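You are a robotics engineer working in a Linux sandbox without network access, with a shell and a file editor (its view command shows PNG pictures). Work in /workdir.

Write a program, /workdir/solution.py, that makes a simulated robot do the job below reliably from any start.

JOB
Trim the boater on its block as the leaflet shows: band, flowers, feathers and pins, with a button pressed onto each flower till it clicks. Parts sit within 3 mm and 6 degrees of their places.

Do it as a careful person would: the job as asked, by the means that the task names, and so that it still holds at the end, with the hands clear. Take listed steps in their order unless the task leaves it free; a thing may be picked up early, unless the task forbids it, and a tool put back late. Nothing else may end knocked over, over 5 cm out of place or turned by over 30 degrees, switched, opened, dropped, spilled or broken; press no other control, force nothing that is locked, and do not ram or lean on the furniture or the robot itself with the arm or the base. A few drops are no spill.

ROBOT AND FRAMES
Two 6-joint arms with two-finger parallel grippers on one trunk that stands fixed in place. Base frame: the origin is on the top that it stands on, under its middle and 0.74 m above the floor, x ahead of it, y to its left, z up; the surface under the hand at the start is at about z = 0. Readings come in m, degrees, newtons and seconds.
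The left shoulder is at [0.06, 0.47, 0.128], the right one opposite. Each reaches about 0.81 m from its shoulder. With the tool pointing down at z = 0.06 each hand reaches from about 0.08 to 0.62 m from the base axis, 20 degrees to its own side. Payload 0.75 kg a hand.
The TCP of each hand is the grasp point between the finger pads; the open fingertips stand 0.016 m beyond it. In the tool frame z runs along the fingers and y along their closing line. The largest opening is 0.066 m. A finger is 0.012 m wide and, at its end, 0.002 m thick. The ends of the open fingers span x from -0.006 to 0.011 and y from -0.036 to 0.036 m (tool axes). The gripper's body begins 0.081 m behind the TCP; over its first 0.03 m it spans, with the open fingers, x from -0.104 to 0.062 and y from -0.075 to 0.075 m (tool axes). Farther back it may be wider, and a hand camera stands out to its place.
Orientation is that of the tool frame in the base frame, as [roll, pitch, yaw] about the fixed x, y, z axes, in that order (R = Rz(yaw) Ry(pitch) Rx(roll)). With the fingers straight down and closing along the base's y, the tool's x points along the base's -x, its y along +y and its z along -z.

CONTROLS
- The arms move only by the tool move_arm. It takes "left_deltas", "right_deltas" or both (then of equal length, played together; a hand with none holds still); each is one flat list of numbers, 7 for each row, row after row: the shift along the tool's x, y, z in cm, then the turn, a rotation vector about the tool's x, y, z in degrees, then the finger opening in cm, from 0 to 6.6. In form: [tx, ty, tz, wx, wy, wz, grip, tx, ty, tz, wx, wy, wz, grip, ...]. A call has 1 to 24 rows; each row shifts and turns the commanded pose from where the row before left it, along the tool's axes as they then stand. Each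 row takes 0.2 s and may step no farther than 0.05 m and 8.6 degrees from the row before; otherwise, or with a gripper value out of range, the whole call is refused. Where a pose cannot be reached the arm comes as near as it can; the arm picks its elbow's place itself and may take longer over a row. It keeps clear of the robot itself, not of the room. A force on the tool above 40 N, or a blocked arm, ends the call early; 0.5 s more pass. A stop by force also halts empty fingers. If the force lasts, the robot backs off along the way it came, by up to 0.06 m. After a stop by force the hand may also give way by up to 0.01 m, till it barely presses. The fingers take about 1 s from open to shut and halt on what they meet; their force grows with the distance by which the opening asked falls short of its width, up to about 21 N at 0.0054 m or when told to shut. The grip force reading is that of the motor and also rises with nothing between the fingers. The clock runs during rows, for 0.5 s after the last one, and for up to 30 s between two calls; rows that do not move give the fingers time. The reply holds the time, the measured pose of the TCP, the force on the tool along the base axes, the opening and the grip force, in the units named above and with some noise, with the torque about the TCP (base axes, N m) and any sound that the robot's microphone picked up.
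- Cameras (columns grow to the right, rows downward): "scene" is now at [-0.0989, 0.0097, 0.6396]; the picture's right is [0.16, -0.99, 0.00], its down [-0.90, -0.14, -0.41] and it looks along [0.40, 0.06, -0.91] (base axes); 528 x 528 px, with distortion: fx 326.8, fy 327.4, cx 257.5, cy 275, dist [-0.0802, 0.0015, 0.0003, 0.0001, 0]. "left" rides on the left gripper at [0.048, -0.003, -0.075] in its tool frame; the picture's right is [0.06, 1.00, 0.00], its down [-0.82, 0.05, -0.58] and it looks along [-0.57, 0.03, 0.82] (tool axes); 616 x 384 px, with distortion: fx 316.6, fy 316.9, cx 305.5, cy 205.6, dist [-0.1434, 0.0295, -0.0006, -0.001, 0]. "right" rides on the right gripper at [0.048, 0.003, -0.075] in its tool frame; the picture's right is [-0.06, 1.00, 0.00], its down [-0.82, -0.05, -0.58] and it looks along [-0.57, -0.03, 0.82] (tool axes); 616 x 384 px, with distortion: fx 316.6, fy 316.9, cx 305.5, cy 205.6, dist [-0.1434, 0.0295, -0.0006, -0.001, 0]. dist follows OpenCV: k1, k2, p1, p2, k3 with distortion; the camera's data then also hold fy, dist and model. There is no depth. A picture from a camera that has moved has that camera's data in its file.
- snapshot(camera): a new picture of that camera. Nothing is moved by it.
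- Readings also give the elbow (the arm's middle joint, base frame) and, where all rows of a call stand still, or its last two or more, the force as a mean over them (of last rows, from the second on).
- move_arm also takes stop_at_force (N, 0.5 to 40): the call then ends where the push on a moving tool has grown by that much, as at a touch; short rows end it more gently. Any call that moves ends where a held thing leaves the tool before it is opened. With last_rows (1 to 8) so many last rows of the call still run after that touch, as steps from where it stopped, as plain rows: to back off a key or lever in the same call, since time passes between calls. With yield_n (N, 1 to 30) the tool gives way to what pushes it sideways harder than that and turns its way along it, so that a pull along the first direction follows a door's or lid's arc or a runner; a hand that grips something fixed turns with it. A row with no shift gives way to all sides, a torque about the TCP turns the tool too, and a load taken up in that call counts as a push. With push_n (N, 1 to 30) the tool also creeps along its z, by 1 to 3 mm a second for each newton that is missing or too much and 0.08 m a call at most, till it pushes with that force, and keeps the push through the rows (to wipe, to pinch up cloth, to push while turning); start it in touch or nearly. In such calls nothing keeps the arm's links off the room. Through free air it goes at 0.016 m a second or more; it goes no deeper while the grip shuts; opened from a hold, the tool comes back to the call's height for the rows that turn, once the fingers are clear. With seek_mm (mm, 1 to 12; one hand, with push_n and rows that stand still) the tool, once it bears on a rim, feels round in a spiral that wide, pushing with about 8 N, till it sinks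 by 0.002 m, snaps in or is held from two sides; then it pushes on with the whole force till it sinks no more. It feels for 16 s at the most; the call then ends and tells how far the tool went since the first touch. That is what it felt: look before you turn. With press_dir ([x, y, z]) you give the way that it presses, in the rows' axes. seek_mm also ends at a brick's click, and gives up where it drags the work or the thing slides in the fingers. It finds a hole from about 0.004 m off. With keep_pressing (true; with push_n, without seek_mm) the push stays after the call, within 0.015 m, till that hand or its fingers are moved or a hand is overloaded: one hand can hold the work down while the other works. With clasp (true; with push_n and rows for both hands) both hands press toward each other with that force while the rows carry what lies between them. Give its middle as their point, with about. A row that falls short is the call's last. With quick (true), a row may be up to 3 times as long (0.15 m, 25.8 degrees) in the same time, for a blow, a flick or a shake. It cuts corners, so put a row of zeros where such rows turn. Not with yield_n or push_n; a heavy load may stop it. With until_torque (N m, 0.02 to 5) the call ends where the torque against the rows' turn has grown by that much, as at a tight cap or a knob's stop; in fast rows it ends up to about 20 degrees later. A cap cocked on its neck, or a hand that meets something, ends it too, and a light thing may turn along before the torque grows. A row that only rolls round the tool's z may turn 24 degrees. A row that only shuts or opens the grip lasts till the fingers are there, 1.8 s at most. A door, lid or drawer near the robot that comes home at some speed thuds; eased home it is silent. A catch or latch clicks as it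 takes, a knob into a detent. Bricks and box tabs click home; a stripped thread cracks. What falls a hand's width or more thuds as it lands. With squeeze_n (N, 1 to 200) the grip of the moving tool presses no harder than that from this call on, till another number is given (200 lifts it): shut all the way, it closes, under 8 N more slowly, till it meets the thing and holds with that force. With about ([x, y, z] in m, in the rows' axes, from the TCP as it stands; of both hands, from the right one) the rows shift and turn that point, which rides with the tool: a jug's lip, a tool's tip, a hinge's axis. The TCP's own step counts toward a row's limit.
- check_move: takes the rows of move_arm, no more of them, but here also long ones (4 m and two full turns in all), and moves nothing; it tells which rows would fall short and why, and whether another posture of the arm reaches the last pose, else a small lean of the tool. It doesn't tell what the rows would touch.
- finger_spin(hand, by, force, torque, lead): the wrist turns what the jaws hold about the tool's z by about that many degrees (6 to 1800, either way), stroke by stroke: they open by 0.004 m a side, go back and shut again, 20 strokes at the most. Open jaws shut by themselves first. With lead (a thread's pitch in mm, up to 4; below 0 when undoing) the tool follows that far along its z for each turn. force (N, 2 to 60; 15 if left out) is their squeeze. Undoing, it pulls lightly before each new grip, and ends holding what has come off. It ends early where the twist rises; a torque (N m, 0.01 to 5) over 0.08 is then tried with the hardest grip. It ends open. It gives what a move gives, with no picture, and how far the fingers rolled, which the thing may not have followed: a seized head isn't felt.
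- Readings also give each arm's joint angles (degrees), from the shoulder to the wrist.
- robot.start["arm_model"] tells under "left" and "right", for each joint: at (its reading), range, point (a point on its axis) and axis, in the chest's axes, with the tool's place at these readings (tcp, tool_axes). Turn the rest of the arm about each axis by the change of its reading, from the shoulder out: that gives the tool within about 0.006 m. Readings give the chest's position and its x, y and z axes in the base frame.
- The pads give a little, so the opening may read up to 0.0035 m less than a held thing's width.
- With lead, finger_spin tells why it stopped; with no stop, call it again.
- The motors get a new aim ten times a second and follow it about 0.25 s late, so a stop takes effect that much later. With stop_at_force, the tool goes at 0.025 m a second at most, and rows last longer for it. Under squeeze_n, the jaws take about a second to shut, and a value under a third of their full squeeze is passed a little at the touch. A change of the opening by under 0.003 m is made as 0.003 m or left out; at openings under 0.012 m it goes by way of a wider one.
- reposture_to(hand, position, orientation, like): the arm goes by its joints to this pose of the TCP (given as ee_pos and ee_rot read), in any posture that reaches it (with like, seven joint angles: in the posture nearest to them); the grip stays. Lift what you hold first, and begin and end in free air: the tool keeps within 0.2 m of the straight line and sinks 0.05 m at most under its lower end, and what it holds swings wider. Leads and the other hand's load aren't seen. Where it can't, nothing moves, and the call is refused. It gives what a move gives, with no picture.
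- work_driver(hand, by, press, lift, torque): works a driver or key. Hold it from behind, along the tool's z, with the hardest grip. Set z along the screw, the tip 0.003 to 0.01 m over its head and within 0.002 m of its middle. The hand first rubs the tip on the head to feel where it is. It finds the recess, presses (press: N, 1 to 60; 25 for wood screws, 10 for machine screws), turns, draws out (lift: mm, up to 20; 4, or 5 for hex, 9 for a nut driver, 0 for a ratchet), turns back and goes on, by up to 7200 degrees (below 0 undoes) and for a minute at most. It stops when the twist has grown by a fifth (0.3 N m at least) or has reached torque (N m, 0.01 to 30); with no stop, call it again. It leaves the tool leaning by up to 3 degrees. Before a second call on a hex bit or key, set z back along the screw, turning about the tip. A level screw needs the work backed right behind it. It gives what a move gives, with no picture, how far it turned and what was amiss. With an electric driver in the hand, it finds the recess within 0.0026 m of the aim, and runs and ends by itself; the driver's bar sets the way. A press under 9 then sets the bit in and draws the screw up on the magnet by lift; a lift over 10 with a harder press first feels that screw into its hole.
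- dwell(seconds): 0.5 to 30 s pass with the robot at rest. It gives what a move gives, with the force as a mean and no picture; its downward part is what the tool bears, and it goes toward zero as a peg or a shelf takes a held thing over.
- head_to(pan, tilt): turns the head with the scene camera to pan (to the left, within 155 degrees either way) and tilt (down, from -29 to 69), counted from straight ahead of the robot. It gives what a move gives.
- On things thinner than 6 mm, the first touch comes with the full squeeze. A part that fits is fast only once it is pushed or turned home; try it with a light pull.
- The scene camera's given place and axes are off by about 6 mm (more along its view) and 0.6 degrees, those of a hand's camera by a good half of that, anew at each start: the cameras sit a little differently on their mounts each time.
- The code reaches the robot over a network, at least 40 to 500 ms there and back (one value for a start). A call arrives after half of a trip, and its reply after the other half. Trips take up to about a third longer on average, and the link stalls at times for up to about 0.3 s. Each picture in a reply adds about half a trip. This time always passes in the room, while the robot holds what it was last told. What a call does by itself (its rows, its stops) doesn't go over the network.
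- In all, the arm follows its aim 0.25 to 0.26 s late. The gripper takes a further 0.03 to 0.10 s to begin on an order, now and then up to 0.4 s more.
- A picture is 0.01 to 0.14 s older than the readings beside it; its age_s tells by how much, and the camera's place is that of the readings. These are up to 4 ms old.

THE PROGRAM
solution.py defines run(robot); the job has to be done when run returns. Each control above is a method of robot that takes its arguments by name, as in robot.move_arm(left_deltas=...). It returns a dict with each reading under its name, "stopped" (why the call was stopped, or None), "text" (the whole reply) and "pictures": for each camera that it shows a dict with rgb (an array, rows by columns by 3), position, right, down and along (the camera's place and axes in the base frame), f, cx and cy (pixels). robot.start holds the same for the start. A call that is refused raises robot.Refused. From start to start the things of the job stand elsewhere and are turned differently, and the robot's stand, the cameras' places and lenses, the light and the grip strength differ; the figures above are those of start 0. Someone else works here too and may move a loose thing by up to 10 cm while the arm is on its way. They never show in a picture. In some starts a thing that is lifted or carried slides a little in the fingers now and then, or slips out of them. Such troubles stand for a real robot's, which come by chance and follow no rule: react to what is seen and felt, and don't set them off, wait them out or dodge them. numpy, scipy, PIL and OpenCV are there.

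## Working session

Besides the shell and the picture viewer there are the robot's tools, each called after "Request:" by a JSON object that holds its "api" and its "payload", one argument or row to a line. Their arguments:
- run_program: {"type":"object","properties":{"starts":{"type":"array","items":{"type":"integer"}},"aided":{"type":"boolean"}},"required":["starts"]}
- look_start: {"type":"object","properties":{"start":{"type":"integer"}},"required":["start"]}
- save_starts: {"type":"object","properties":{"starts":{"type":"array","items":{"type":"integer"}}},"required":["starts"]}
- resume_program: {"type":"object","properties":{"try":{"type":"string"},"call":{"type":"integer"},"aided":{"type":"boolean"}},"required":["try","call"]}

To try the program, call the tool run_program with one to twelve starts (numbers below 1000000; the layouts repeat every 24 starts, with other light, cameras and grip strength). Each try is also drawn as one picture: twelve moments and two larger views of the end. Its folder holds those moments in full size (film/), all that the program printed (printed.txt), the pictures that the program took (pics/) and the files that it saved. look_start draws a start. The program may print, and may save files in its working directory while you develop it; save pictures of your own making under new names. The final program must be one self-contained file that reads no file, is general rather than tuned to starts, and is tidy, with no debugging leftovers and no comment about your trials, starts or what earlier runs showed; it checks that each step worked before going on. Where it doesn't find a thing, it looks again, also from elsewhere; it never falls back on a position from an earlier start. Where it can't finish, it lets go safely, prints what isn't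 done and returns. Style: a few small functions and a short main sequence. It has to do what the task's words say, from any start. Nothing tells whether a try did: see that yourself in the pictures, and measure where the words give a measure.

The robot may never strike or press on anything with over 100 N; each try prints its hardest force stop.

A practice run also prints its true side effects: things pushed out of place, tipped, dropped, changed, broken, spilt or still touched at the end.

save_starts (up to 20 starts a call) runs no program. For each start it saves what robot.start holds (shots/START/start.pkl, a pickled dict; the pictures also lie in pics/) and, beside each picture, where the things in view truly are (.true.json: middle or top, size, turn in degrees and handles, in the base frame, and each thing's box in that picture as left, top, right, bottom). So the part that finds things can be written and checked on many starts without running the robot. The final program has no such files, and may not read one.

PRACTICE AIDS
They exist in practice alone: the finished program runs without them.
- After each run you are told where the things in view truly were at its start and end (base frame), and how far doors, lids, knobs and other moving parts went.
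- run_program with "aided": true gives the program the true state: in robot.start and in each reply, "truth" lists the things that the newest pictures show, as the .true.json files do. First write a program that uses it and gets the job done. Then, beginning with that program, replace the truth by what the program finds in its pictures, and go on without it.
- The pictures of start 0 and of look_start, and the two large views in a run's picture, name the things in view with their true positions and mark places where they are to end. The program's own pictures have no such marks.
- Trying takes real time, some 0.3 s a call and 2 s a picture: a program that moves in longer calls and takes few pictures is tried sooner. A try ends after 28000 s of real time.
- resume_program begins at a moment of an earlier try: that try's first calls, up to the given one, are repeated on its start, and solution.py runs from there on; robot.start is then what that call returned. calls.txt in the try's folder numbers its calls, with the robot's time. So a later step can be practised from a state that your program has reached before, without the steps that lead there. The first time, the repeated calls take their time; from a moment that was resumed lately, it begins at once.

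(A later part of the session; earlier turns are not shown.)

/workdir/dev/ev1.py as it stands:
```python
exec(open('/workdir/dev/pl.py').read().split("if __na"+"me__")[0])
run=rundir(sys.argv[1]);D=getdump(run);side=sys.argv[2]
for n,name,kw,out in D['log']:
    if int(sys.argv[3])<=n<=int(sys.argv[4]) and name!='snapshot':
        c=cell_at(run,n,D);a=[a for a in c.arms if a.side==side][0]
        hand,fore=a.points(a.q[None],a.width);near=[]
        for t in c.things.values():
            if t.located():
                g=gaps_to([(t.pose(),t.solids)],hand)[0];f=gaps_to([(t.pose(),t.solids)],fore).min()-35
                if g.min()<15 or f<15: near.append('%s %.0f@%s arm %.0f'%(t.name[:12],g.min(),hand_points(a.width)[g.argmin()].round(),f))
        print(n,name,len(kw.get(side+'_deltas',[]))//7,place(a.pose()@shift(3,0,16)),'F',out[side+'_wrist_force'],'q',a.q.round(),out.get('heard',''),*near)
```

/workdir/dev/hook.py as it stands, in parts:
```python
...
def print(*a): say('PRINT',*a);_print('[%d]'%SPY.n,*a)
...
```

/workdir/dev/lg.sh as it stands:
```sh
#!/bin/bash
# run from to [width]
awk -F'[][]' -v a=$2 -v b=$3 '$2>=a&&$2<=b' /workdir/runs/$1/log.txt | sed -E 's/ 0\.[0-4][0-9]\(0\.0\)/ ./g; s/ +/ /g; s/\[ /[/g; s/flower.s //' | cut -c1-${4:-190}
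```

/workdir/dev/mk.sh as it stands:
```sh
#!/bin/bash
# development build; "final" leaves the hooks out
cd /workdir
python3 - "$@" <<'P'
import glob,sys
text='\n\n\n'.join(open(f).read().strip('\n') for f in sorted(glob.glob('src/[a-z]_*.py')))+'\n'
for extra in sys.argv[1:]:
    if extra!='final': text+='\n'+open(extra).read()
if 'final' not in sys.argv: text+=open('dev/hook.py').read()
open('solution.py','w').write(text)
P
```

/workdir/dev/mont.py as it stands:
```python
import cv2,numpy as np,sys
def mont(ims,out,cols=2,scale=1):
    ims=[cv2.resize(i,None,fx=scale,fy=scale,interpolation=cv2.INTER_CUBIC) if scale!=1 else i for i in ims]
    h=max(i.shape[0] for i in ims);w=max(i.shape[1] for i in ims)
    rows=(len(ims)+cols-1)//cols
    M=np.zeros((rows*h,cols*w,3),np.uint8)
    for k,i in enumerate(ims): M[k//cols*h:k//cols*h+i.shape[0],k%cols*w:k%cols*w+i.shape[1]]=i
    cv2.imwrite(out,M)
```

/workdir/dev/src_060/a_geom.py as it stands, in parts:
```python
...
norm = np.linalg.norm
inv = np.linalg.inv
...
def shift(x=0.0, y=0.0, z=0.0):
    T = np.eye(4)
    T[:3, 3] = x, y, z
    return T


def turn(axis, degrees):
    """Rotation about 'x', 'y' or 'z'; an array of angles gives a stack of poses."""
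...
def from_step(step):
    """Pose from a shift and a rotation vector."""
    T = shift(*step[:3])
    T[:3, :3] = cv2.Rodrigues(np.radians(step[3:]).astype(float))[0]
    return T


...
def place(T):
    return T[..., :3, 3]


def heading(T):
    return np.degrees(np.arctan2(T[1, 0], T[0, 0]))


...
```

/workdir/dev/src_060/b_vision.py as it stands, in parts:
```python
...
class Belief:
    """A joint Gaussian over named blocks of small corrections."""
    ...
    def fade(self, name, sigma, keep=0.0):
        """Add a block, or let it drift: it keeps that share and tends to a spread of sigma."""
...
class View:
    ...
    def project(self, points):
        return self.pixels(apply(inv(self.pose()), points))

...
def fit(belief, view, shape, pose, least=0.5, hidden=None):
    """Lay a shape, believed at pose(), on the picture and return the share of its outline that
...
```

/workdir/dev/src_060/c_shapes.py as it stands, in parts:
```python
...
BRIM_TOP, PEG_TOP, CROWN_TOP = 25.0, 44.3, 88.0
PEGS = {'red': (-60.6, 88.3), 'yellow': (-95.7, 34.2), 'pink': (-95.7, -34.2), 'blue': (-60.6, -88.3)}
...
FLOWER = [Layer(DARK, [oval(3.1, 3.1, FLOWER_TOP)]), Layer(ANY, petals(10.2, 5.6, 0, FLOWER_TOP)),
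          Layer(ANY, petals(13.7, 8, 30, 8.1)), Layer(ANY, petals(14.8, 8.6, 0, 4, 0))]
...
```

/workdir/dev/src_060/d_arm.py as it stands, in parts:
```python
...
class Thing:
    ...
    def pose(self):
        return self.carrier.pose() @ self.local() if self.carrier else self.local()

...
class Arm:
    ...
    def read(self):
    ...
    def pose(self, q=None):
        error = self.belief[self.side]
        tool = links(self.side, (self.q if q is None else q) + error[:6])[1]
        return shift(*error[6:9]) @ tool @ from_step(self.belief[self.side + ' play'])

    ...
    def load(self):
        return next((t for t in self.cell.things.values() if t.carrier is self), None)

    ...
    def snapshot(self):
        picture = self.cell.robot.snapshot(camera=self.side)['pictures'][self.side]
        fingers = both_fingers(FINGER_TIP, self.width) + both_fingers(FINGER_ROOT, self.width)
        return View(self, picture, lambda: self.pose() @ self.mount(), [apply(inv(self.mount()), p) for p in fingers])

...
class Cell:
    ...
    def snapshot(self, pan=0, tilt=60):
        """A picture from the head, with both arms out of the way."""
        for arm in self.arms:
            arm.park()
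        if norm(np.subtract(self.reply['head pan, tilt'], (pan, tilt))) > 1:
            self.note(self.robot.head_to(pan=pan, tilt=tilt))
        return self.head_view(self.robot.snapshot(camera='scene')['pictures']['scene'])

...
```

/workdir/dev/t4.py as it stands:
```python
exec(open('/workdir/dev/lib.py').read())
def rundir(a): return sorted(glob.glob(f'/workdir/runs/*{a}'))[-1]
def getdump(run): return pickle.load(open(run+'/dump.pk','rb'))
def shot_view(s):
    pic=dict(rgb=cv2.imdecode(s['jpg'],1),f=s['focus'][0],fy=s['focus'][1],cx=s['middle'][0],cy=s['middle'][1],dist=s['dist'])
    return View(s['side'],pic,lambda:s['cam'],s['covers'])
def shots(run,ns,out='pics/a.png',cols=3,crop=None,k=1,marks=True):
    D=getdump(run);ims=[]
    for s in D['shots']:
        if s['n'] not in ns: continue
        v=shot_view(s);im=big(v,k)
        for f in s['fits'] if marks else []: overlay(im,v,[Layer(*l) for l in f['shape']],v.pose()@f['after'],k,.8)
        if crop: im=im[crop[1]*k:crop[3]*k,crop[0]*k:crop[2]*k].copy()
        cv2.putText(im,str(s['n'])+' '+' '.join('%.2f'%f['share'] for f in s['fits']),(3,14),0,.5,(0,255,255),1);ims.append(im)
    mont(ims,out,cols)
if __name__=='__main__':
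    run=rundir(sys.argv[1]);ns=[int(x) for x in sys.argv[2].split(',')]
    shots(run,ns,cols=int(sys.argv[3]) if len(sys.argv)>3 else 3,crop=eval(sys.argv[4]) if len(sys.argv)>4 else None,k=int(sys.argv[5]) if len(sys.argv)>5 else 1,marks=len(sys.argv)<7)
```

View /workdir/pics/a.png

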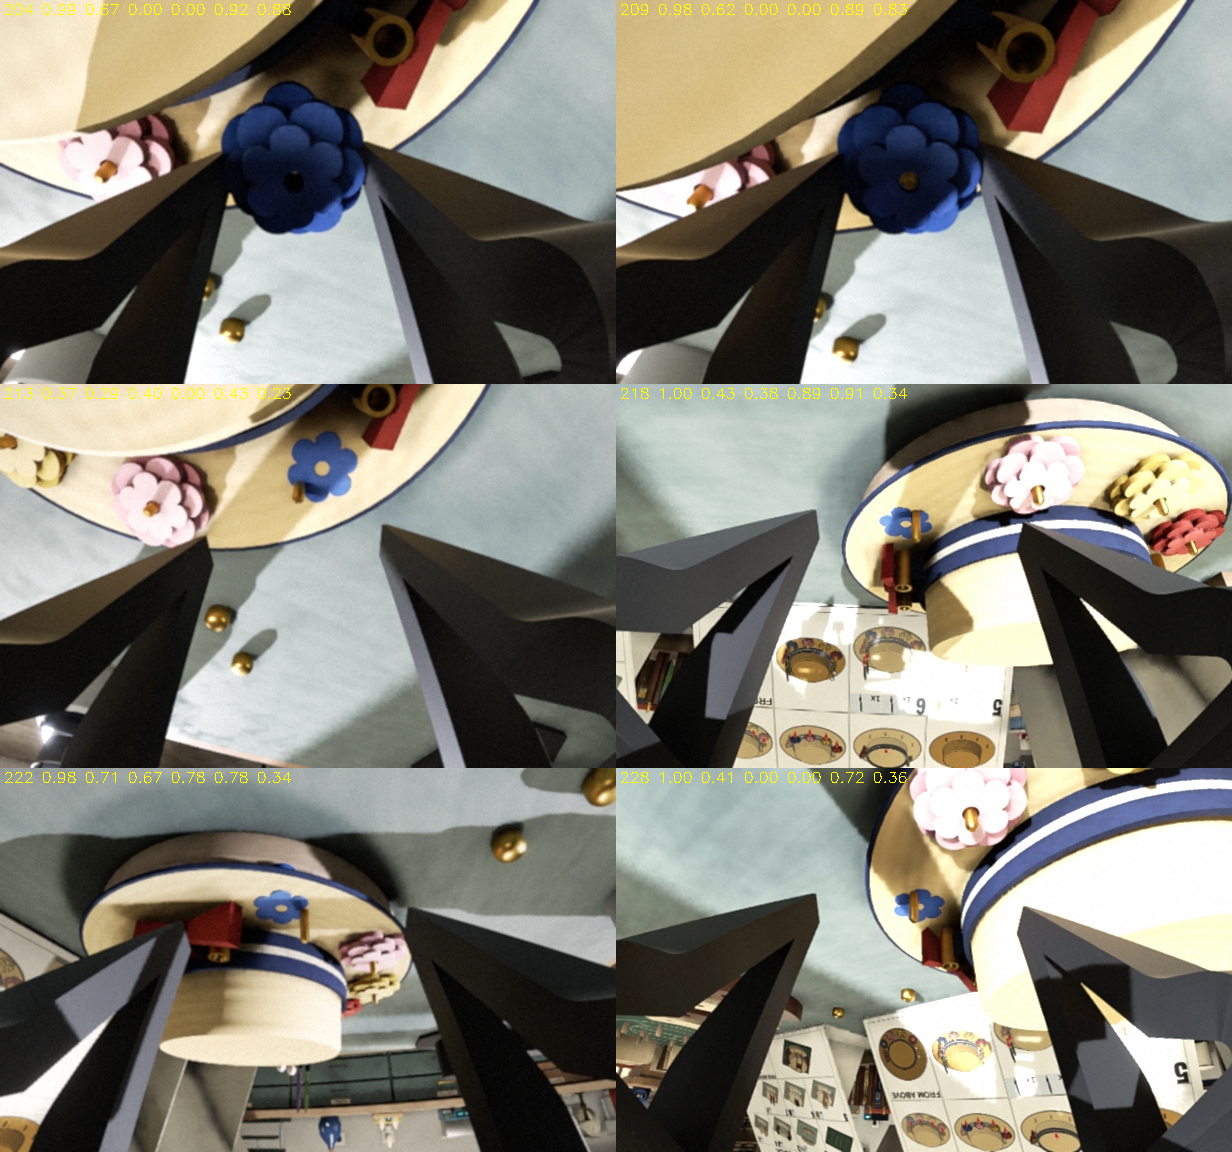

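```bash
cd /workdir && python3 - <<'E'
import pickle
D=pickle.load(open('runs/061_start535/dump.pk','rb'))
for n,name,kw,out in D['log']:
    if 205<=n<=212: print(n,name,{k:([round(x,2) for x in v] if isinstance(v,list) else v) for k,v in kw.items()},out.get('right_gripper_width'),out.get('right_grip_force'),out.get('time'),out.get('heard'))
E
cat > solution.py <<'E'
import numpy as np
def run(robot):
    def show(tag):
        r=robot.snapshot(camera='right'); print(tag,r.get('time'),[(x['name'][:6],np.round(np.array(x['centre'])*1e3,1).tolist(),x['yaw'],x['tilt']) for x in r['truth'] if 'blue' in x['name'] or 'boater' in x['name'] or 'pink' in x['name'] or 'band' in x['name']])
    print([(x['name'][:6],np.round(np.array(x['centre'])*1e3,1).tolist(),x['yaw'],x['tilt']) for x in robot.start.get('truth',[])])
    r=robot.move_arm(right_deltas=[0,0,0,0,0,0,5.06]*5);print(r['right_ee_pos'],r['right_wrist_force'],r['right_gripper_width'],r.get('heard'))
    show('open')
E
```

```text
205 move_arm {'right_deltas': [0.02, 0.0, 0.2, -0.0, 0.01, 0.0, 0.0, 0.02, 0.0, 0.2, -0.0, 0.01, 0.0, 0.0, 0.02, 0.0, 0.2, -0.0, 0.01, 0.0, 0.0, 0.0, 0.0, 0.0, 0.0, -0.0, 0.0, 0.0, -0.0, 0.0, 0.0, 0.0, -0.0, 0.0, 0.0]} 0.0386 3.3 376.0 None
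206 move_arm {'right_deltas': [-0.02, -0.02, 0.23, 0.05, -0.1, -0.06, 0.0, -0.02, -0.02, 0.23, 0.05, -0.1, -0.06, 0.0, -0.0, 0.0, 0.0, 0.0, -0.0, 0.0, 0.0, -0.0, 0.0, 0.0, 0.0, -0.0, 0.0, 0.0]} 0.0386 3.0 377.4 None
207 move_arm {'right_deltas': [0.01, -0.01, 0.17, 0.02, -0.01, -0.11, 0.0, 0.01, -0.01, 0.18, 0.02, -0.01, -0.11, 0.0, 0.0, -0.0, 0.0, 0.0, 0.0, -0.0, 0.0, 0.0, 0.0, 0.0, 0.0, 0.0, -0.0, 0.0]} 0.0386 3.7 378.8 None
208 move_arm {'right_deltas': [0.03, 0.01, 0.13, -0.04, 0.05, -0.17, 0.0, -0.0, -0.0, -0.0, -0.0, -0.0, -0.0, 0.0, 0.0, 0.0, 0.0, -0.0, -0.0, -0.0, 0.0]} 0.0386 3.7 380.0 None
209 snapshot {'camera': 'right'} None None None None
210 move_arm {'right_deltas': [0.0, -0.0, 0.0, 0.0, -0.0, -0.0, 5.06, 0.0, 0.0, 0.0, 0.0, -0.0, -0.0, 5.06, 0.0, 0.0, 0.0, 0.0, -0.0, -0.0, 5.06, 0.0, 0.0, 0.0, 0.0, -0.0, -0.0, 5.06, 0.0, -0.0, 0.0, 0.0, -0.0, -0.0, 5.06]} 0.0506 0.1 383.4 None
211 move_arm {'right_deltas': [0.11, -0.37, -1.36, 0.87, 0.86, -0.57, 5.06, 0.1, -0.1, -0.85, 0.38, 0.61, -0.04, 5.06, -0.02, -0.0, -0.34, 0.0, -0.0, -0.01, 5.06]} 0.0506 0.1 384.7 None
212 move_arm {'right_deltas': [0.0, -0.08, -1.36, 0.07, 0.1, -0.3, 5.06, -0.06, -0.0, -1.26, 0.01, -0.01, -0.05, 5.06, -0.06, -0.0, -1.25, 0.01, -0.0, -0.05, 5.06, -0.06, -0.0, -1.25, 0.0, -0.0, -0.05, 5.06, 0.0, -0.0, 0.0, 0.0, -0.0, -0.0, 5.06, 0.0, 0.0, 0.0, 0.0, -0.0, -0.0, 5.06]} 0.0506 0.0 386.5 None
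```

Request:
{"api": "resume_program", "payload": {
  "try": "061_start535",
  "call": 209,
  "aided": true
}}

```text
start 535: the program ran to its end; ended at 382 s after 2 calls; force stops 0; side effects: none; picture: runs/062_start535/film.png
truly, at the start (base frame, m): navy hat band middle [0.212, 0.291, 0.013], turned 95.0 degrees; green feather middle [0.39, 0.434, 0.07], turned -86.0 degrees; pearl hat pin middle [0.396, 0.334, 0.038], turned -86.0 degrees; purple feather middle [0.394, 0.384, 0.07], turned -86.0 degrees; pearl hat pin middle [0.399, 0.284, 0.038], turned -86.0 degrees; red felt flower middle [0.09, -0.207, 0.006], turned -154.0 degrees; yellow felt flower middle [0.395, -0.247, 0.006], turned 3.0 degrees; pink felt flower middle [0.172, -0.228, 0.006], turned -72.0 degrees; blue felt flower middle [0.13, 0.015, 0.006], turned -39.0 degrees; gilt press button middle [0.458, -0.218, 0.007], turned -130.0 degrees; gilt press button middle [0.12, -0.098, 0.007], turned 81.0 degrees; gilt press button middle [0.457, -0.354, 0.007], turned -103.0 degrees; gilt press button middle [0.159, -0.064, 0.007], turned -108.0 degrees; plain boater middle [0.342, 0.02, 0.055], turned -90.0 degrees; feather holder middle [0.394, 0.359, 0.014], turned -86.0 degrees; leaflet middle [0.576, 0.31, 0.133], turned 90.0 degrees
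truly, at the end (base frame, m): navy hat band middle [0.341, 0.015, 0.038], turned -90.0 degrees; green feather middle [0.39, 0.434, 0.07], turned -86.0 degrees; pearl hat pin middle [0.396, 0.334, 0.038], turned -86.0 degrees; purple feather middle [0.394, 0.384, 0.07], turned -86.0 degrees; pearl hat pin middle [0.399, 0.284, 0.038], turned -86.0 degrees; red felt flower middle [0.28, 0.108, 0.031], turned -90.0 degrees; yellow felt flower middle [0.245, 0.053, 0.031], turned 90.0 degrees; pink felt flower middle [0.246, -0.015, 0.031], turned -30.0 degrees; blue felt flower middle [0.281, -0.07, 0.031], turned 31.0 degrees; gilt press button middle [0.458, -0.218, 0.007], turned -130.0 degrees; gilt press button middle [0.12, -0.098, 0.007], turned 81.0 degrees; gilt press button middle [0.159, -0.064, 0.007], turned -108.0 degrees; plain boater middle [0.342, 0.019, 0.055], turned -90.0 degrees; leaflet middle [0.601, -0.141, 0.133], turned -89.0 degrees; short brim piece middle [0.34, -0.39, 0.012], turned 90.0 degrees; feather holder middle [0.394, 0.359, 0.014], turned -86.0 degrees
[('navy h', [341.0, 15.0, 38.0], -90.0, 0), ('green ', [390.0, 434.0, 70.0], -86.0, 0), ('pearl ', [396.0, 334.0, 38.0], -86.0, 0), ('purple', [394.0, 384.0, 70.0], -86.0, 0), ('pearl ', [399.0, 284.0, 38.0], -86.0, 0), ('red fe', [280.0, 108.0, 31.0], -90.0, 0), ('yellow', [245.0, 53.0, 31.0], 90.0, 0), ('pink f', [246.0, -15.0, 31.0], -30.0, 0), ('blue f', [281.0, -70.0, 37.0], 30.0, 2), ('gilt p', [458.0, -218.0, 7.0], -130.0, 0), ('gilt p', [120.0, -98.0, 7.0], 81.0, 0), ('gilt p', [457.0, -354.0, 7.0], -103.0, 0), ('gilt p', [159.0, -64.0, 7.0], -108.0, 0), ('plain ', [342.0, 19.0, 55.0], -90.0, 0), ('leafle', [601.0, -141.0, 133.0], -89.0, 0), ('short ', [340.0, -390.0, 12.0],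 90.0, 0)]
[0.2804, -0.0767, 0.05] [-0.5, -1.7, 1.4] 0.0506 None
open None [('navy h', [341.0, 15.0, 38.0], -90.0, 0), ('pink f', [246.0, -15.0, 31.0], -30.0, 0), ('blue f', [281.0, -70.0, 31.0], 31.0, 0), ('plain ', [342.0, 19.0, 55.0], -90.0, 0)]
```

```bash
cd /workdir && cat > solution.py <<'E'
import numpy as np,time
def run(robot):
    def show(tag):
        r=robot.snapshot(camera='right'); print(tag,[(x['name'][:6],np.round(np.array(x['centre'])*1e3,1).tolist(),x['yaw'],x['tilt']) for x in r['truth'] if 'blue' in x['name'] or 'boater' in x['name'] or 'pink' in x['name'] or 'band' in x['name']])
    time.sleep(1.7)
    r=robot.move_arm(right_deltas=[0,0,0,0,0,0,5.06]*5);print(r['time'],r['right_ee_pos'],r['right_wrist_force'],r['right_gripper_width'],r.get('heard'))
    show('open')
E
python3 - <<'E'
import pickle
D=pickle.load(open('/workdir/runs/061_start535/dump.pk','rb'))
for n,name,kw,out in D['log']:
    if 207<=n<=212 and name!='snapshot': print(n,out['time'],out['right_ee_pos'],out['right_wrist_force'],out['right_wrist_torque'])
E
```

```text
207 378.8 [0.2809, -0.0766, 0.0527] [1.4, 1.1, 3.1] [-0.17, 0.09, 0.05]
208 380.0 [0.281, -0.0767, 0.0507] [-0.3, -0.7, 2.4] [-0.15, 0.08, -0.01]
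210 383.4 [0.2794, -0.0753, 0.052] [-1.7, -0.9, 4.7] [-0.09, -0.05, -0.01]
211 384.7 [0.2799, -0.0742, 0.063] [3.6, 5.5, -3.0] [-0.16, 0.09, 0.01]
212 386.5 [0.2803, -0.0738, 0.1124] [0.4, 1.5, -5.6] [0.15, -0.14, 0.0]
```

Request:
{"api": "resume_program", "payload": {
  "try": "061_start535",
  "call": 209,
  "aided": true
}}

```text
start 535: the program ran to its end; ended at 384 s after 2 calls; force stops 0; side effects: none; picture: runs/063_start535/film.png
truly, at the start (base frame, m): navy hat band middle [0.212, 0.291, 0.013], turned 95.0 degrees; green feather middle [0.39, 0.434, 0.07], turned -86.0 degrees; pearl hat pin middle [0.396, 0.334, 0.038], turned -86.0 degrees; purple feather middle [0.394, 0.384, 0.07], turned -86.0 degrees; pearl hat pin middle [0.399, 0.284, 0.038], turned -86.0 degrees; red felt flower middle [0.09, -0.207, 0.006], turned -154.0 degrees; yellow felt flower middle [0.395, -0.247, 0.006], turned 3.0 degrees; pink felt flower middle [0.172, -0.228, 0.006], turned -72.0 degrees; blue felt flower middle [0.13, 0.015, 0.006], turned -39.0 degrees; gilt press button middle [0.458, -0.218, 0.007], turned -130.0 degrees; gilt press button middle [0.12, -0.098, 0.007], turned 81.0 degrees; gilt press button middle [0.457, -0.354, 0.007], turned -103.0 degrees; gilt press button middle [0.159, -0.064, 0.007], turned -108.0 degrees; plain boater middle [0.342, 0.02, 0.055], turned -90.0 degrees; feather holder middle [0.394, 0.359, 0.014], turned -86.0 degrees; leaflet middle [0.576, 0.31, 0.133], turned 90.0 degrees
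truly, at the end (base frame, m): navy hat band middle [0.341, 0.015, 0.038], turned -90.0 degrees; green feather middle [0.39, 0.434, 0.07], turned -86.0 degrees; pearl hat pin middle [0.396, 0.334, 0.038], turned -86.0 degrees; purple feather middle [0.394, 0.384, 0.07], turned -86.0 degrees; pearl hat pin middle [0.399, 0.284, 0.038], turned -86.0 degrees; red felt flower middle [0.28, 0.108, 0.031], turned -90.0 degrees; yellow felt flower middle [0.245, 0.053, 0.031], turned 90.0 degrees; pink felt flower middle [0.246, -0.015, 0.031], turned -30.0 degrees; blue felt flower middle [0.281, -0.07, 0.031], turned 31.0 degrees; gilt press button middle [0.12, -0.098, 0.007], turned 81.0 degrees; gilt press button middle [0.159, -0.064, 0.007], turned -108.0 degrees; plain boater middle [0.342, 0.019, 0.055], turned -90.0 degrees; leaflet middle [0.601, -0.141, 0.133], turned -89.0 degrees; short brim piece middle [0.34, -0.39, 0.012], turned 90.0 degrees; feather holder middle [0.394, 0.359, 0.014], turned -86.0 degrees; long brim piece middle [0.34, -0.47, 0.012], turned 0.0 degrees
383.7 [0.2808, -0.0767, 0.0494] [-3.0, -4.2, 1.7] 0.0506 None
open [('navy h', [341.0, 15.0, 38.0], -90.0, 0), ('pink f', [246.0, -15.0, 31.0], -30.0, 0), ('blue f', [281.0, -70.0, 31.0], 31.0, 0), ('plain ', [342.0, 19.0, 55.0], -90.0, 0)]
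```

```bash
cd /workdir && for d in runs/0[3-6]*; do f=$d/printed.txt; [ -f $f ] && grep -q "Not done" $f && echo "$(basename $d) $(grep -o 'drop=[0-9.]*, leeway=4, \|drop=[0-9.]*, leeway=4\.' $d/solution.py | head -1) $(grep 'Not done' $f | cut -c1-60) | $(grep -v 'Not done' $f | head -3 | cut -c1-70 | tr '\n' '|')"; done; for r in $(ls runs | cut -c1-3 | sort -u | tail -30); do echo -n "$r:$(ls -d runs/${r}_* | wc -l) "; done
```

```text
030_start111 drop=5, leeway=4,  [613] Not done: pink flower, pink flower's button, blue flow | [447] the fingers missed the pink flower; trying again|[462] the fingers missed the pink flower; trying again|[482] the fingers missed the pink flower; trying again|
030_start113 drop=5, leeway=4,  [902] Not done: blue flower's button, band, first pin, secon | [398] the yellow flower's button is not where it was; trying again|[566] the blue flower's button is not to be seen; trying again|[617] the blue flower's button is not to be seen; trying again|
030_start58 drop=5, leeway=4,  [558] Not done: red flower, red flower's button, yellow flow | [26] the band is not where it was; trying again|[266] the red flower is not where it was; trying again|[271] the red flower is not where it was; trying again|
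031_start111 drop=9, leeway=4,  [980] Not done: yellow flower's button, pink flower, pink fl | [140] the yellow flower is not where it was; trying again|[301] the red flower's button is not where it was; trying again|[451] the yellow flower's button does not go home; trying again|
031_start118 drop=9, leeway=4,  [607] Not done: red flower, red flower's button, yellow flow | [218] the blue flower does not go home; trying again|[330] the red flower does not go home; trying again|[365] the red flower does not go home; trying again|
031_start123 drop=9, leeway=4,  [922] Not done: green feather, purple feather, first pin, se | [26] the band is not where it was; trying again|[428] the first pin is not where it was; trying again|[519] the green feather is not where it was; trying again|
031_start58 drop=9, leeway=4,  [792] Not done: purple feather, first pin, second pin, green | [22] the band is not where it was; trying again|[109] the yellow flower is not where it was; trying again|[481] the first pin is not where it was; trying again|
032_start125 drop=9, leeway=4,  [508] Not done: yellow flower, pink flower, blue flower, red | [127] the right arm was stopped: stopped in row 13 (right hand): the h|[180] the yellow flower is not to be seen; trying again|[234] the yellow flower is not to be seen; trying again|
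032_start128 drop=9, leeway=4,  [992] Not done: blue flower's button, band, first pin, secon | [397] the yellow flower's button is not where it was; trying again|[608] the blue flower is not where it was; trying again|[670] the blue flower is not where it was; trying again|
032_start129 drop=9, leeway=4,  [239] Not done: red flower, yellow flower, pink flower, blue | [119] the right arm was stopped: stopped in row 19 (right hand): the h|[127] the red flower is not where it was; trying again|[134] the red flower is not where it was; trying again|
032_start131 drop=9, leeway=4,  [872] Not done: blue flower's button, band, first pin, secon | [430] the right arm was stopped: stopped in row 3 (right hand): the fo|[475] the pink flower's button is not where it was; trying again|[590] the blue flower's button is not to be seen; trying again|
037_start132 drop=9, leeway=4,  [868] Not done: blue flower's button, band, first pin, secon | [423] the blue flower's button is not to be seen; trying again|[486] the blue flower's button is not to be seen; trying again|[547] the blue flower's button is not to be seen; trying again|
037_start138 drop=9, leeway=4,  [233] Not done: yellow flower, pink flower, blue flower, red | [150] the right arm was stopped: stopped in row 6 (right hand): the he|[164] the yellow flower is not where it was; trying again|[175] there is no way to take the yellow flower; trying again|
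042_start307 drop=9, leeway=4,  [439] Not done: blue flower, red flower's button, yellow flo | [293] the blue flower is not where it was; trying again|[305] the blue flower is not where it was; trying again|[327] the blue flower is not where it was; trying again|
058_start502 drop=9, leeway=4,  [601] Not done: purple feather | [188] the blue flower is not where it was; trying again|[579] there is no way to take the purple feather; trying again|[582] there is no way to take the purple feather; trying again|
058_start506 drop=9, leeway=4,  [733] Not done: blue flower's button, red flower, yellow flo | [238] the right arm was stopped: stopped in row 4 (right hand): the fo|[262] the fingers missed the red flower's button; trying again|[583] there is no way to take the blue flower's button; trying again|
059_start512 drop=9, leeway=4,  [185] Not done: yellow flower, pink flower, blue flower, red | [109] the yellow flower is not where it was; trying again|[115] the yellow flower is not where it was; trying again|[140] the fingers missed the yellow flower; trying again|
061_start535 drop=9, leeway=4,  [362] Not done: blue flower, red flower's button, yellow flo | [228] the blue flower is not where it was; trying again|[240] there is no way to take the blue flower; trying again|[252] there is no way to take the blue flower; trying again|
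034:8 035:8 036:1 037:10 038:1 039:1 040:8 041:1 042:10 043:1 044:1 045:1 046:1 047:1 048:8 049:8 050:1 051:7 052:10 053:10 054:6 055:4 056:8 057:3 058:8 059:10 060:10 061:12 062:1 063:1 
```

```bash
cd /workdir && grep -E "(rest|inspected|straightened).* blue flower( |$)|PRINT|pressed" runs/061_start531/log.txt | sed -E 's/ 0\.[0-4][0-9]\(0\.0\)/ ./g; s/ +/ /g' | cut -c1-200; echo; bash dev/lg.sh 061_start532 655 712 200
```

```text
[108] PRINT the right arm was stopped: stopped in row 5 (right hand): the held thing left the tool; the commanded pose is now the measured one; trying again
[120] PRINT the red flower is not where it was; trying again
[179] PRINT the left arm was stopped: stopped in row 1 (left hand): the held thing left the tool; the commanded pose is now the measured one; trying again
[324] rest 1.00(0.7) 0.94(0.6) 0.81(0.1) . 0.90(0.2) 0.98(1.2) blue flower [ 230.8 -114.9 24.8] yaw 34.3 tilt 0.5 off [-0.9 -0.2 0.5 0.1 -0.8 2.2]
[398] PRINT the right arm was stopped: stopped in row 4 (right hand): the force on the tool passed its limit at 45 N (the readings are from after the stop); the commanded pose is now the measured one;
[453] pressed
[511] pressed
[513] rest 1.00(0.9) 0.93(0.3) 0.85(0.2) 1.00(0.2) 0.88(0.6) 0.98(0.5) blue flower [ 228.2 -113.2 24.5] yaw 32.6 tilt 0.9 off [-0.2 -0.1 0.4 -0.5 -0.6 1.7]
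[513] inspected blue flower True
[557] pressed
[571] rest 1.00(0.7) 0.94(0.5) 0.85(0.1) 1.00(0.2) 0.92(0.5) 0.93(0.5) blue flower [ 227.8 -113.2 24.4] yaw 32.6 tilt 0.7 off [-0.2 -0.1 0.3 -0.3 -0.5 1.6]
[571] inspected blue flower True
[829] PRINT The boater is trimmed.
[829] PRINT calls 829 pictures 182 time 1693.2 cpu 360 MB 494

[657] rest 1.00(0.2) 0.95(0.2) 0.94(0.1) . . 0.81(0.4) 0.97(0.8) second pin [316. 219. 49.9] yaw -89.1 tilt 1.0 off [-0.7 -0.2 -0.1 -0.3 1.2 0.3]
[657] let go hat band
[661] rest 1.00(1.5) . . . . . 0.94(0.8) 0.99(0.2) green feather [421.5 484.8 27.6] yaw -98.3 tilt 0.3 off [108.3 454.1 -20.7 0.3 -0.2 -99. ]
[661] inspected green feather False
[661] GRIP green feather left 6 12.4
[666] first l . . . . . . 0.64(0.6) 0.91(1.7) 0.60(1.8) green feather [420. 485. 28.] yaw -97.1 tilt 0.7
[666] GRIP green feather left 6 11.1
[668] glance l . . . . . . . green feather [420. 485. 28.] yaw -97.1 tilt 0.7
[670] PRINT the green feather is not where it was; trying again
[672] survey hath(336,124) holh(413,410) eas0(666,416) eas1(495,-104) eas2(488,-543)
[674] rest 1.00(1.1) . . . . . 0.95(1.0) 0.99(0.6) green feather [421.2 485.2 28.5] yaw -98.6 tilt 0.1 off [108. 454.5 -19.8 0.3 -0. -99.3]
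[674] inspected green feather False
[674] GRIP green feather left 3 12.9
[676] first l 0.86(1.4) . 0.76(1.0) 0.84(2.0) 0.83(0.4) 0.85(0.6) 0.94(1.0) 0.95(1.4) 0.90(1.1) green feather [421.5 485. 27.8] yaw -94.5 tilt 0.3
[676] GRIP green feather left 3 12.2
[678] glance l 0.93(0.3) . 0.85(0.1) 0.88(0.3) 0.80(0.2) 0.86(0.2) 0.74(0.6) green feather [421.5 485.3 27.8] yaw -93.8 tilt 0.3
[682] descend left -0.8 [0.8 -0.5 0.1 0. 0.6 0. ] [4.4, 3.0, 0.0]
[683] closed 3.2 [0.8 -0. 0.8 -0.1 -0.5 -0. ]
[685] hold l 0.93(0.3) . 0.85(0.1) 0.88(0.3) 0.80(0.2) 0.86(0.2) 0.74(0.6) green feather [421.3 484.1 83.4] yaw -81.4 tilt 0.3 | in hand [0.8 -0. 0.8 -0.1 -0.5 -0. ] w3.2
[685] meeting 19 5.4 [250. -60. 130.] -90.00000000000001
[689] hold l 0.93(0.3) . 0.85(0.1) 0.88(0.3) 0.80(0.2) 0.86(0.2) 0.74(0.6) green feather [250.7 -57.1 123.6] yaw -90.1 tilt 0.8 | in hand [0.8 -0. 0.8 -0.1 -0.5 -0. ] w3.2
[694] glance r 1.00(3.9) . . 0.90(0.7) . 0.83(1.7) 0.91(2.6) green feather [249.5 -58.8 122.8] yaw -91.5 tilt 1.5
[696] glance r 1.00(0.5) . . . . 0.83(0.4) 0.89(0.5) green feather [249.2 -59. 122.9] yaw -91.6 tilt 1.4
[701] descend left 4.6 [-3.9 2.5 -2. -0.4 -0.8 0.6] [-1.6, -6.8, 0.5]
[704] PRINT the fingers missed the green feather; trying again
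[707] meeting 19 5.8 [250. -60. 130.] -90.00000000000001
[708] hold l 1.00(0.5) . . . . 0.83(0.4) 0.89(0.5) green feather [251.1 -57.2 123.1] yaw -90.1 tilt 0.9 | in hand [1.1 -0.8 -1. -0.2 0.2 -1.2] w3.2
```

```bash
cd /workdir && cat dev/pl.py | head -40; bash dev/lg.sh 061_start531 680 829 150 | grep -v "descend\|hold"
```

```text
exec(open('/workdir/dev/t4.py').read().split("if __na"+"me__")[0])
import re
class Fake:
    def __init__(s,st): s.start=st
    class Refused(Exception): pass
def cell_at(run,n,D=None):
    D=D or getdump(run);reply=[l[3] for l in D['log'] if l[0]<=n and 'time' in l[3]][-1]
    c=Cell(Fake(reply));leaflet(c);c.room=np.full(GROUND.shape[:2],100.)
    for l in open(run+'/log.txt'):
        m=re.match(r'\[\d+\] calibrated (\w+) .*\] \[(.*)\]',l)
        if m: c.belief.mean[c.belief.slots[m[1]]]=np.array(m[2].split(),float)
    P=[s for s in D['shots'] if s['n']<=n][-1]['poses']
    for name,t in c.things.items():
        if name not in P: t.forget();continue
        T=P[name];car=None
        if isinstance(t,Part):
            if t.seat.located() and norm(place(T-t.goal()))<8: car=t.seat
            elif name in HOLES and 'holder' in P and norm(place(inv(P['holder'])@T)-(HOLES[name],0,28))<8: car=c['holder']
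        t.put(inv(car.pose())@T if car else T,np.ones(6),car)
    return c
def parts_of(arm,poses,width,bodies):
    q=arm.aim(poses);hand,fore=arm.points(q,width);scale=1+np.maximum(-hand_points(width)[:,2],0)/50
    hg=np.minimum(gaps_to(bodies,hand),hand[...,2]+8);ag=gaps_to(bodies,fore)-35
    k=(hg/scale).min(0).argmin()
    return 'margin %.0f hand %.1f (scaled %.1f at %s) arm %.0f'%(joint_margin(q).min(),hg.min(),(hg/scale).min(),hand_points(width)[k].round(),ag.min())
def show(c,name,top=8):
    p=c[name];rest=onward(p,ways_to_set(p));rise=p.kind.entry if p.carrier else 0
    ch=ways_to_hold(p,p.pose(),rise,c.arms,p.grips)
    for w,m in sorted(zip(ch,rest),key=lambda x:x[0].cost+x[1])[:top]:
        T=p.pose()@w.tool;poses=np.array([T@shift(0,0,-k) for k in (0,12,30,70)]+[shift(0,0,k)@T for k in (rise/2,rise+30) if rise])
        print(w.arm.side,[k for k,g in enumerate(p.grips) if g is w.grip][0],'take %.1f rest %.1f'%(w.cost,m),'dir %.0f'%np.degrees(np.arctan2(T[1,2],T[0,2])),parts_of(w.arm,poses,w.grip.opening,c.bodies(*c.arms,p)))
if __name__=='__main__':
    c=cell_at(rundir(sys.argv[1]),int(sys.argv[2]));show(c,sys.argv[3],int(sys.argv[4]) if len(sys.argv)>4 else 8)
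[681] meeting 19 5.2 [250. -60. 170.] -90.00000000000001
[691] glance r . . . . . . 0.91(2.8) green feather [247.2 -60.8 163.7] yaw -92.7 tilt 1.5
[693] glance r . . . . . . 0.86(0.5) green feather [247.4 -60.9 163.8] yaw -93.5 tilt 1.3
[697] closed 9.5 [-0.2 0.6 0.7 0.3 0.2 -0.1]
[723] let go hat band
[727] rest 1.00(1.2) 0.70(2.0) 0.74(0.3) 0.92(1.0) . 0.90(0.3) 0.90(1.1) green feather [273.7 -116.9 51.1] yaw 3.6 tilt 4.6 off [0.8 0.5 0.6 -4.1 1.8 
[727] inspected green feather False
[729] glance r 1.00(0.5) . . . . 0.76(0.6) 0.75(0.8) green feather [273.8 -117.3 50.7] yaw 2.8 tilt 4.8
[731] glance r 0.95(0.2) . . . . 0.66(0.1) 0.67(0.3) green feather [273.9 -117.5 50.8] yaw 2.9 tilt 4.8
[737] closed 3.0 [-1.9 0.6 2.8 0.3 0.3 -0. ]
[741] let go hat band
[741] straightened green feather True
[743] rest 1.00(0.4) 0.95(0.3) 0.78(0.1) 0.67(0.6) 0.84(0.1) 0.80(1.7) 0.92(0.3) green feather [273.2 -119.7 50.3] yaw 4.3 tilt 0.1 off [0. -0.2 -0.2 
[743] inspected green feather True
[746] rest 1.00(0.9) . . . . . 0.99(0.9) 0.99(0.5) purple feather [376.7 294.2 26.8] yaw -92.5 tilt 1.0 off [82. 409.1 -22.7 -0.6 1.1 -94.8]
[746] inspected purple feather False
[746] GRIP purple feather left 3 11.6
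[748] first l 1.00(1.6) . 0.74(1.4) 0.98(0.9) 0.83(0.4) 0.89(1.0) 1.00(0.2) 0.91(0.5) purple feather [376.5 294.4 27.2] yaw -89.5 tilt 0.1
[748] GRIP purple feather left 3 10.9
[750] glance l 1.00(0.2) . 0.71(0.1) 0.96(0.1) 0.84(0.2) 0.92(0.3) 0.67(0.4) purple feather [376.5 294.5 27.2] yaw -89.1 tilt 0.1
[755] closed 3.4 [0.5 0.1 2.5 -0.1 -0.5 -0.3]
[757] meeting 21 4.1 [250. 0. 170.] -90.00000000000001
[764] glance r . . . . . . 0.89(1.9) purple feather [246.5 0.5 166.7] yaw -92.4 tilt 1.4
[766] glance r . . . . . . 0.88(0.3) purple feather [247. 0.6 166.6] yaw -93.3 tilt 1.2
[770] closed 8.7 [-0.1 0.2 1.1 -0. -0.3 0.3]
[795] let go hat band
[797] rest 1.00(0.7) . 0.91(1.4) 0.65(0.3) 0.78(0.1) 0.76(0.7) 0.90(1.2) purple feather [311.1 -117.5 51.4] yaw 3.5 tilt 4.6 off [0.9 0.5 0.5 -4. 1.8 
[797] inspected purple feather False
[799] glance r 0.98(0.3) . . . . 0.85(0.3) 0.72(0.4) purple feather [311. -117.6 51.3] yaw 4.7 tilt 4.6
[801] glance r 0.98(0.3) . . . . 0.51(0.0) 0.55(0.1) purple feather [311. -117.6 51.4] yaw 4.9 tilt 4.6
[806] closed 3.0 [0.2 -0.1 1.8 -0.2 -0.5 -0.3]
[810] let go hat band
[810] straightened purple feather True
[814] rest 1.00(0.2) . 0.87(0.3) 0.88(0.1) 0.71(0.0) 0.81(0.4) 0.94(0.8) purple feather [310.4 -118.4 50.5] yaw 4.0 tilt 0.5 off [-0.1 -0.5 -0.6 0. 0.
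[814] inspected purple feather True
[818] rest 1.00(0.6) 0.94(2.0) 0.97(2.0) 0.91(0.9) 0.88(0.1) 0.93(2.4) band [288.7 -25.7 23.8] yaw -87.5 tilt 0.2 off [2. 0.7 -0.9 0.2 -0.1 0.9]
[818] inspected band True
[820] rest 1.00(0.5) 0.94(0.7) 0.70(0.5) 0.95(0.8) 0.83(0.1) 0.85(0.6) 0.95(0.6) first pin [303.6 69.1 49.1] yaw -88.2 tilt 3.2 off [0.2 -0.5 -0.1 -2.
[820] inspected first pin True
[822] rest 1.00(0.3) 0.89(0.1) 0.95(0.9) 0.90(0.3) 0.85(0.1) 0.87(0.6) 0.91(0.4) second pin [266. 68. 49.2] yaw -88.3 tilt 2.5 off [-0. -0.3 -0.3 -2.1
[822] inspected second pin True
[826] rest 1.00(0.6) 0.88(0.7) 0.68(0.2) 0.71(0.1) . 0.83(2.5) 0.92(0.8) green feather [272.6 -119. 49.5] yaw 2.1 tilt 0.7 off [0.1 -0.4 -0.6 -0.5 -0.
[826] inspected green feather True
[828] rest 1.00(0.4) . 0.63(1.1) 0.93(1.1) 0.76(0.0) 0.79(0.2) 0.93(0.6) purple feather [310.7 -117.5 49.7] yaw 1.5 tilt 0.7 off [0.5 -0.2 -0.2 -0.4 -
[828] inspected purple feather True
[829] PRINT The boater is trimmed.
[829] PRINT calls 829 pictures 182 time 1693.2 cpu 360 MB 494
```

```bash
cd /workdir && export OMP_NUM_THREADS=1 && dev/mk.sh && cat dev/lib.py | head -20 && cat > dev/fy1.py <<'E'
exec(open('/workdir/dev/t4.py').read().split("if __na"+"me__")[0])
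def yaws(run,colour,D):
    out=[]
    for s in D['shots']:
        P=s['poses'];name=colour+' flower'
        if s['side']=='scene' or name not in P or 'hat' not in P: continue
        goal=P['hat']@shift(*PEGS[colour],BRIM_TOP)@turn('z',30)
        if norm(place(P[name]-goal))>4: continue
        v=shot_view(s);px=v.project([place(goal)])[0]
        if (px<30).any() or (px>v.size-30).any() or norm(place(v.pose()-goal))>260: continue
        b=Belief();b.fade('f',(1,1,.7,1,1,5));best=(0,0)
        for a in (-6,0,6):
            b.fade('f',(1,1,.7,1,1,5));T=goal@turn('z',a);pose=lambda:T@from_step(b['f'])
            sh=fit(b,v,FLOWER,pose,0.5);best=max(best,(sh,heading(inv(goal)@pose())))
        if best[0]>0.8: out.append('%d:%.1f'%(s['n'],best[1]))
    return out
run=rundir(sys.argv[1]);D=getdump(run)
for colour in sys.argv[2:]: print(colour,*yaws(run,colour,D))
E
python3 dev/fy1.py 061_start531 blue yellow pink red
```

```text
import sys,glob,pickle,json,time,os
sys.path.append('/workdir/dev')
from mont import mont
for f in sorted(glob.glob('/workdir/src/[a-z]_*.py')): exec(compile(open(f).read(),f,'exec'))
np.set_printoptions(precision=1,suppress=True,linewidth=200)
def big(view,s=1): return cv2.resize(view.rgb[:,:,::-1].astype(np.uint8),None,fx=s,fy=s,interpolation=cv2.INTER_CUBIC)
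def dots(im,uv,col=(0,0,255),s=1,r=1):
    for u,v in np.reshape(uv,(-1,2)):
        if abs(u)<5000 and abs(v)<5000: cv2.circle(im,(int(((u+.5)*s-.5)*16),int(((v+.5)*s-.5)*16)),int(r*16),col,-1,cv2.LINE_AA,4)
def overlay(im,view,shape,T,s=1,r=1):
    e=outline(view,shape,inv(view.pose())@T)
    if len(e.points)==0: return
    m,st=edge_offsets(view,e,2);ok=(st>.05)&(abs(m)<1.2);uv=view.pixels(e.points)
    dots(im,uv[ok],(0,255,0),s,r);dots(im,uv[~ok],(0,0,255),s,r)
def given(p):
    T=shift(*np.multiply(p['position'],1e3));T[:3,:3]=np.transpose([p['right'],p['down'],p['along']]);return T
def gview(p,cam='scene'):
    T=given(p);return View(cam,p,lambda:T)
def truth_of(layout):
    T={}
blue 324:1.9 410:2.1 460:2.6 497:2.5 500:2.0 513:2.2 528:1.6 538:2.0 547:2.0 550:1.8 562:2.2 564:2.8 566:2.5
yellow 259:-0.7 261:-0.3 263:-0.6 272:-0.4 274:1.2 278:-0.3 282:-2.0 290:-0.1 294:-0.1 296:-0.7 307:-0.1 312:0.3 316:0.2 324:0.9 328:0.7 333:0.9 335:0.3 343:-1.9 345:0.2 350:0.5 404:1.1 406:0.9 425:1.1 430:0.8 443:0.7 446:0.8 460:0.8 488:-0.1 497:0.9 500:0.8 538:0.7 562:0.5 564:0.8 566:1.0 576:0.5 578:0.4 596:2.2
pink 290:0.8 307:0.8 312:0.8 316:0.7 320:-0.0 324:0.2 328:0.5 345:0.4 404:1.3 406:1.0 460:0.6 484:-0.0 488:-0.2 492:0.4 497:0.4 500:0.5 513:0.1 515:-0.0 526:0.8 538:0.0 547:0.3 550:0.2 564:0.6 566:0.7 571:0.2 576:0.1
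red 224:0.6 240:0.6 245:0.4 250:0.3 255:0.6 259:0.4 261:0.3 263:-0.3 272:0.1 328:-27.2 333:-26.7 335:-26.8 350:0.2 367:2.1 385:0.4 388:0.4 404:0.7 406:0.7 434:0.9 438:1.9 443:0.7 460:1.1 497:0.9 500:1.0 562:0.3 566:1.4 578:0.7 580:0.8 588:1.0 596:0.1 650:-0.3 654:-0.5 658:-0.4 663:-0.5 668:-0.0
```

```bash
cd /workdir && export OMP_NUM_THREADS=1 && python3 dev/ev1.py 061_start531 right 700 812 | grep -E "blue" | cut -c1-230 | sed -E 's/q \[[^]]*\]//; s/ arm [0-9]+//g; s/ +/ /g' | head -40; python3 dev/t4.py 061_start531 571,727,743,818,826,828 2 None 1 x
```

```text
(no output)
```

View /workdir/pics/a.png

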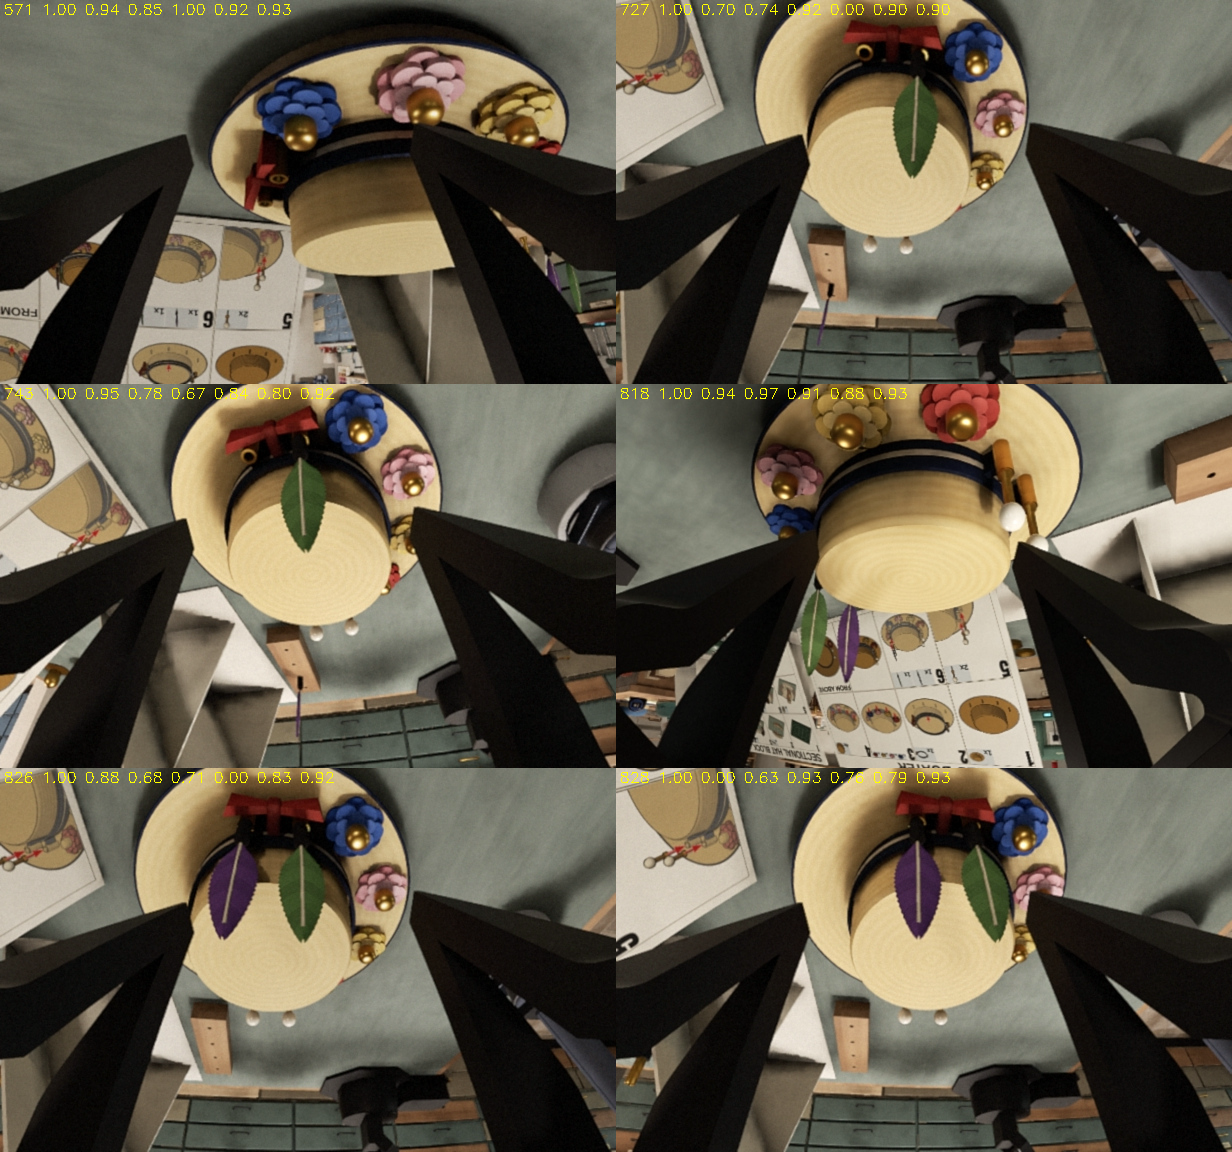

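```bash
cd /workdir && export OMP_NUM_THREADS=1 && sed -i 's/>260: continue/>380: continue/; s/best\[0\]>0.8/best[0]>0.68/' dev/fy1.py && python3 dev/fy1.py 061_start531 blue; for r in 061_start532 061_start529 061_start534 061_start533 060_start524; do python3 dev/fy1.py $r blue; done
```

```text
blue 324:1.9 328:2.0 404:1.8 406:2.2 410:2.1 421:-13.5 460:2.6 479:-5.6 497:2.5 500:2.0 513:2.2 528:1.6 533:1.2 538:2.0 542:2.8 547:2.0 550:1.8 562:2.2 564:2.8 566:2.5 571:2.2 576:2.6 727:3.3 743:4.1 792:3.1 797:3.3 818:4.6 822:5.0 826:4.7 828:4.1
blue 237:-2.8 241:-2.1 274:-2.7 286:-2.4 325:-2.3 337:-2.8 418:-2.3 437:-5.3 449:-2.6 457:-3.4 461:-3.6 464:-4.8 476:-3.7 485:-2.8 501:-2.6 520:-1.9 525:-1.9 528:-6.9 532:-8.1 537:-3.0 540:-3.0 554:-2.9 558:-2.3 563:-2.5 565:-2.5 745:-1.2 752:-3.4 812:-3.0 819:-3.7 823:-2.5 827:-2.6 831:-2.7 833:-3.0
blue 220:-2.8 225:-3.4 229:-3.4 231:-3.1 281:-2.6 299:-3.1 303:-19.1 308:-3.5 317:-3.0 320:-3.0 331:-2.6 336:-2.9 357:-3.0 365:-4.1 368:-2.9 377:-3.2 391:-4.7 396:-4.2 399:-3.3 402:-3.5 407:-3.4 410:-3.4 421:-4.0 423:-2.0 425:-2.6 427:-3.1 432:-2.8 562:-0.8 569:-4.0 626:-4.0 630:-2.6 634:-3.1 638:-3.3 640:-3.5
blue 275:1.0 279:1.0 281:1.4 283:1.7 333:0.2 337:1.0 339:0.4 385:1.4 404:1.4 409:1.4 412:1.3 415:0.8 420:1.3 423:1.3 433:1.1 450:1.4 455:1.2 462:0.7 467:1.0 470:1.0 481:-0.2 483:-0.1 485:1.3 487:1.2 492:1.5 627:1.0 642:1.2 701:0.1 705:0.2 709:1.3 713:1.2 715:1.0
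blue 240:-0.3 245:0.2 249:0.5 251:0.3 301:-0.4 305:0.7 350:0.6 369:1.2 373:1.7 376:1.9 382:1.7 385:-0.2 388:1.1 398:0.3 401:0.5 410:-0.1 412:0.3 423:0.5 430:-0.6 433:-0.3 437:-0.3 442:-0.1 445:-0.1 456:-0.1 458:1.1 460:0.5 462:-0.3 467:0.5 616:1.2 623:-0.4 672:2.3 677:-1.0 681:-0.6 685:0.4 689:-0.0 691:-0.3
blue 238:-2.8 298:-1.6 300:-2.6 328:-3.0 331:-2.7 341:-2.0 359:-2.5 363:-1.4 370:-2.8 372:-2.0 387:-1.8 392:-2.6 395:-2.5 403:-2.7 424:-2.7 428:-2.3 432:-1.9 437:-2.6 440:-2.8 454:-3.2 456:-2.4 458:-2.7 463:-1.7 596:1.8 603:-3.1 663:-3.4 667:-1.5 671:-2.1 675:-2.9 677:-3.2
```

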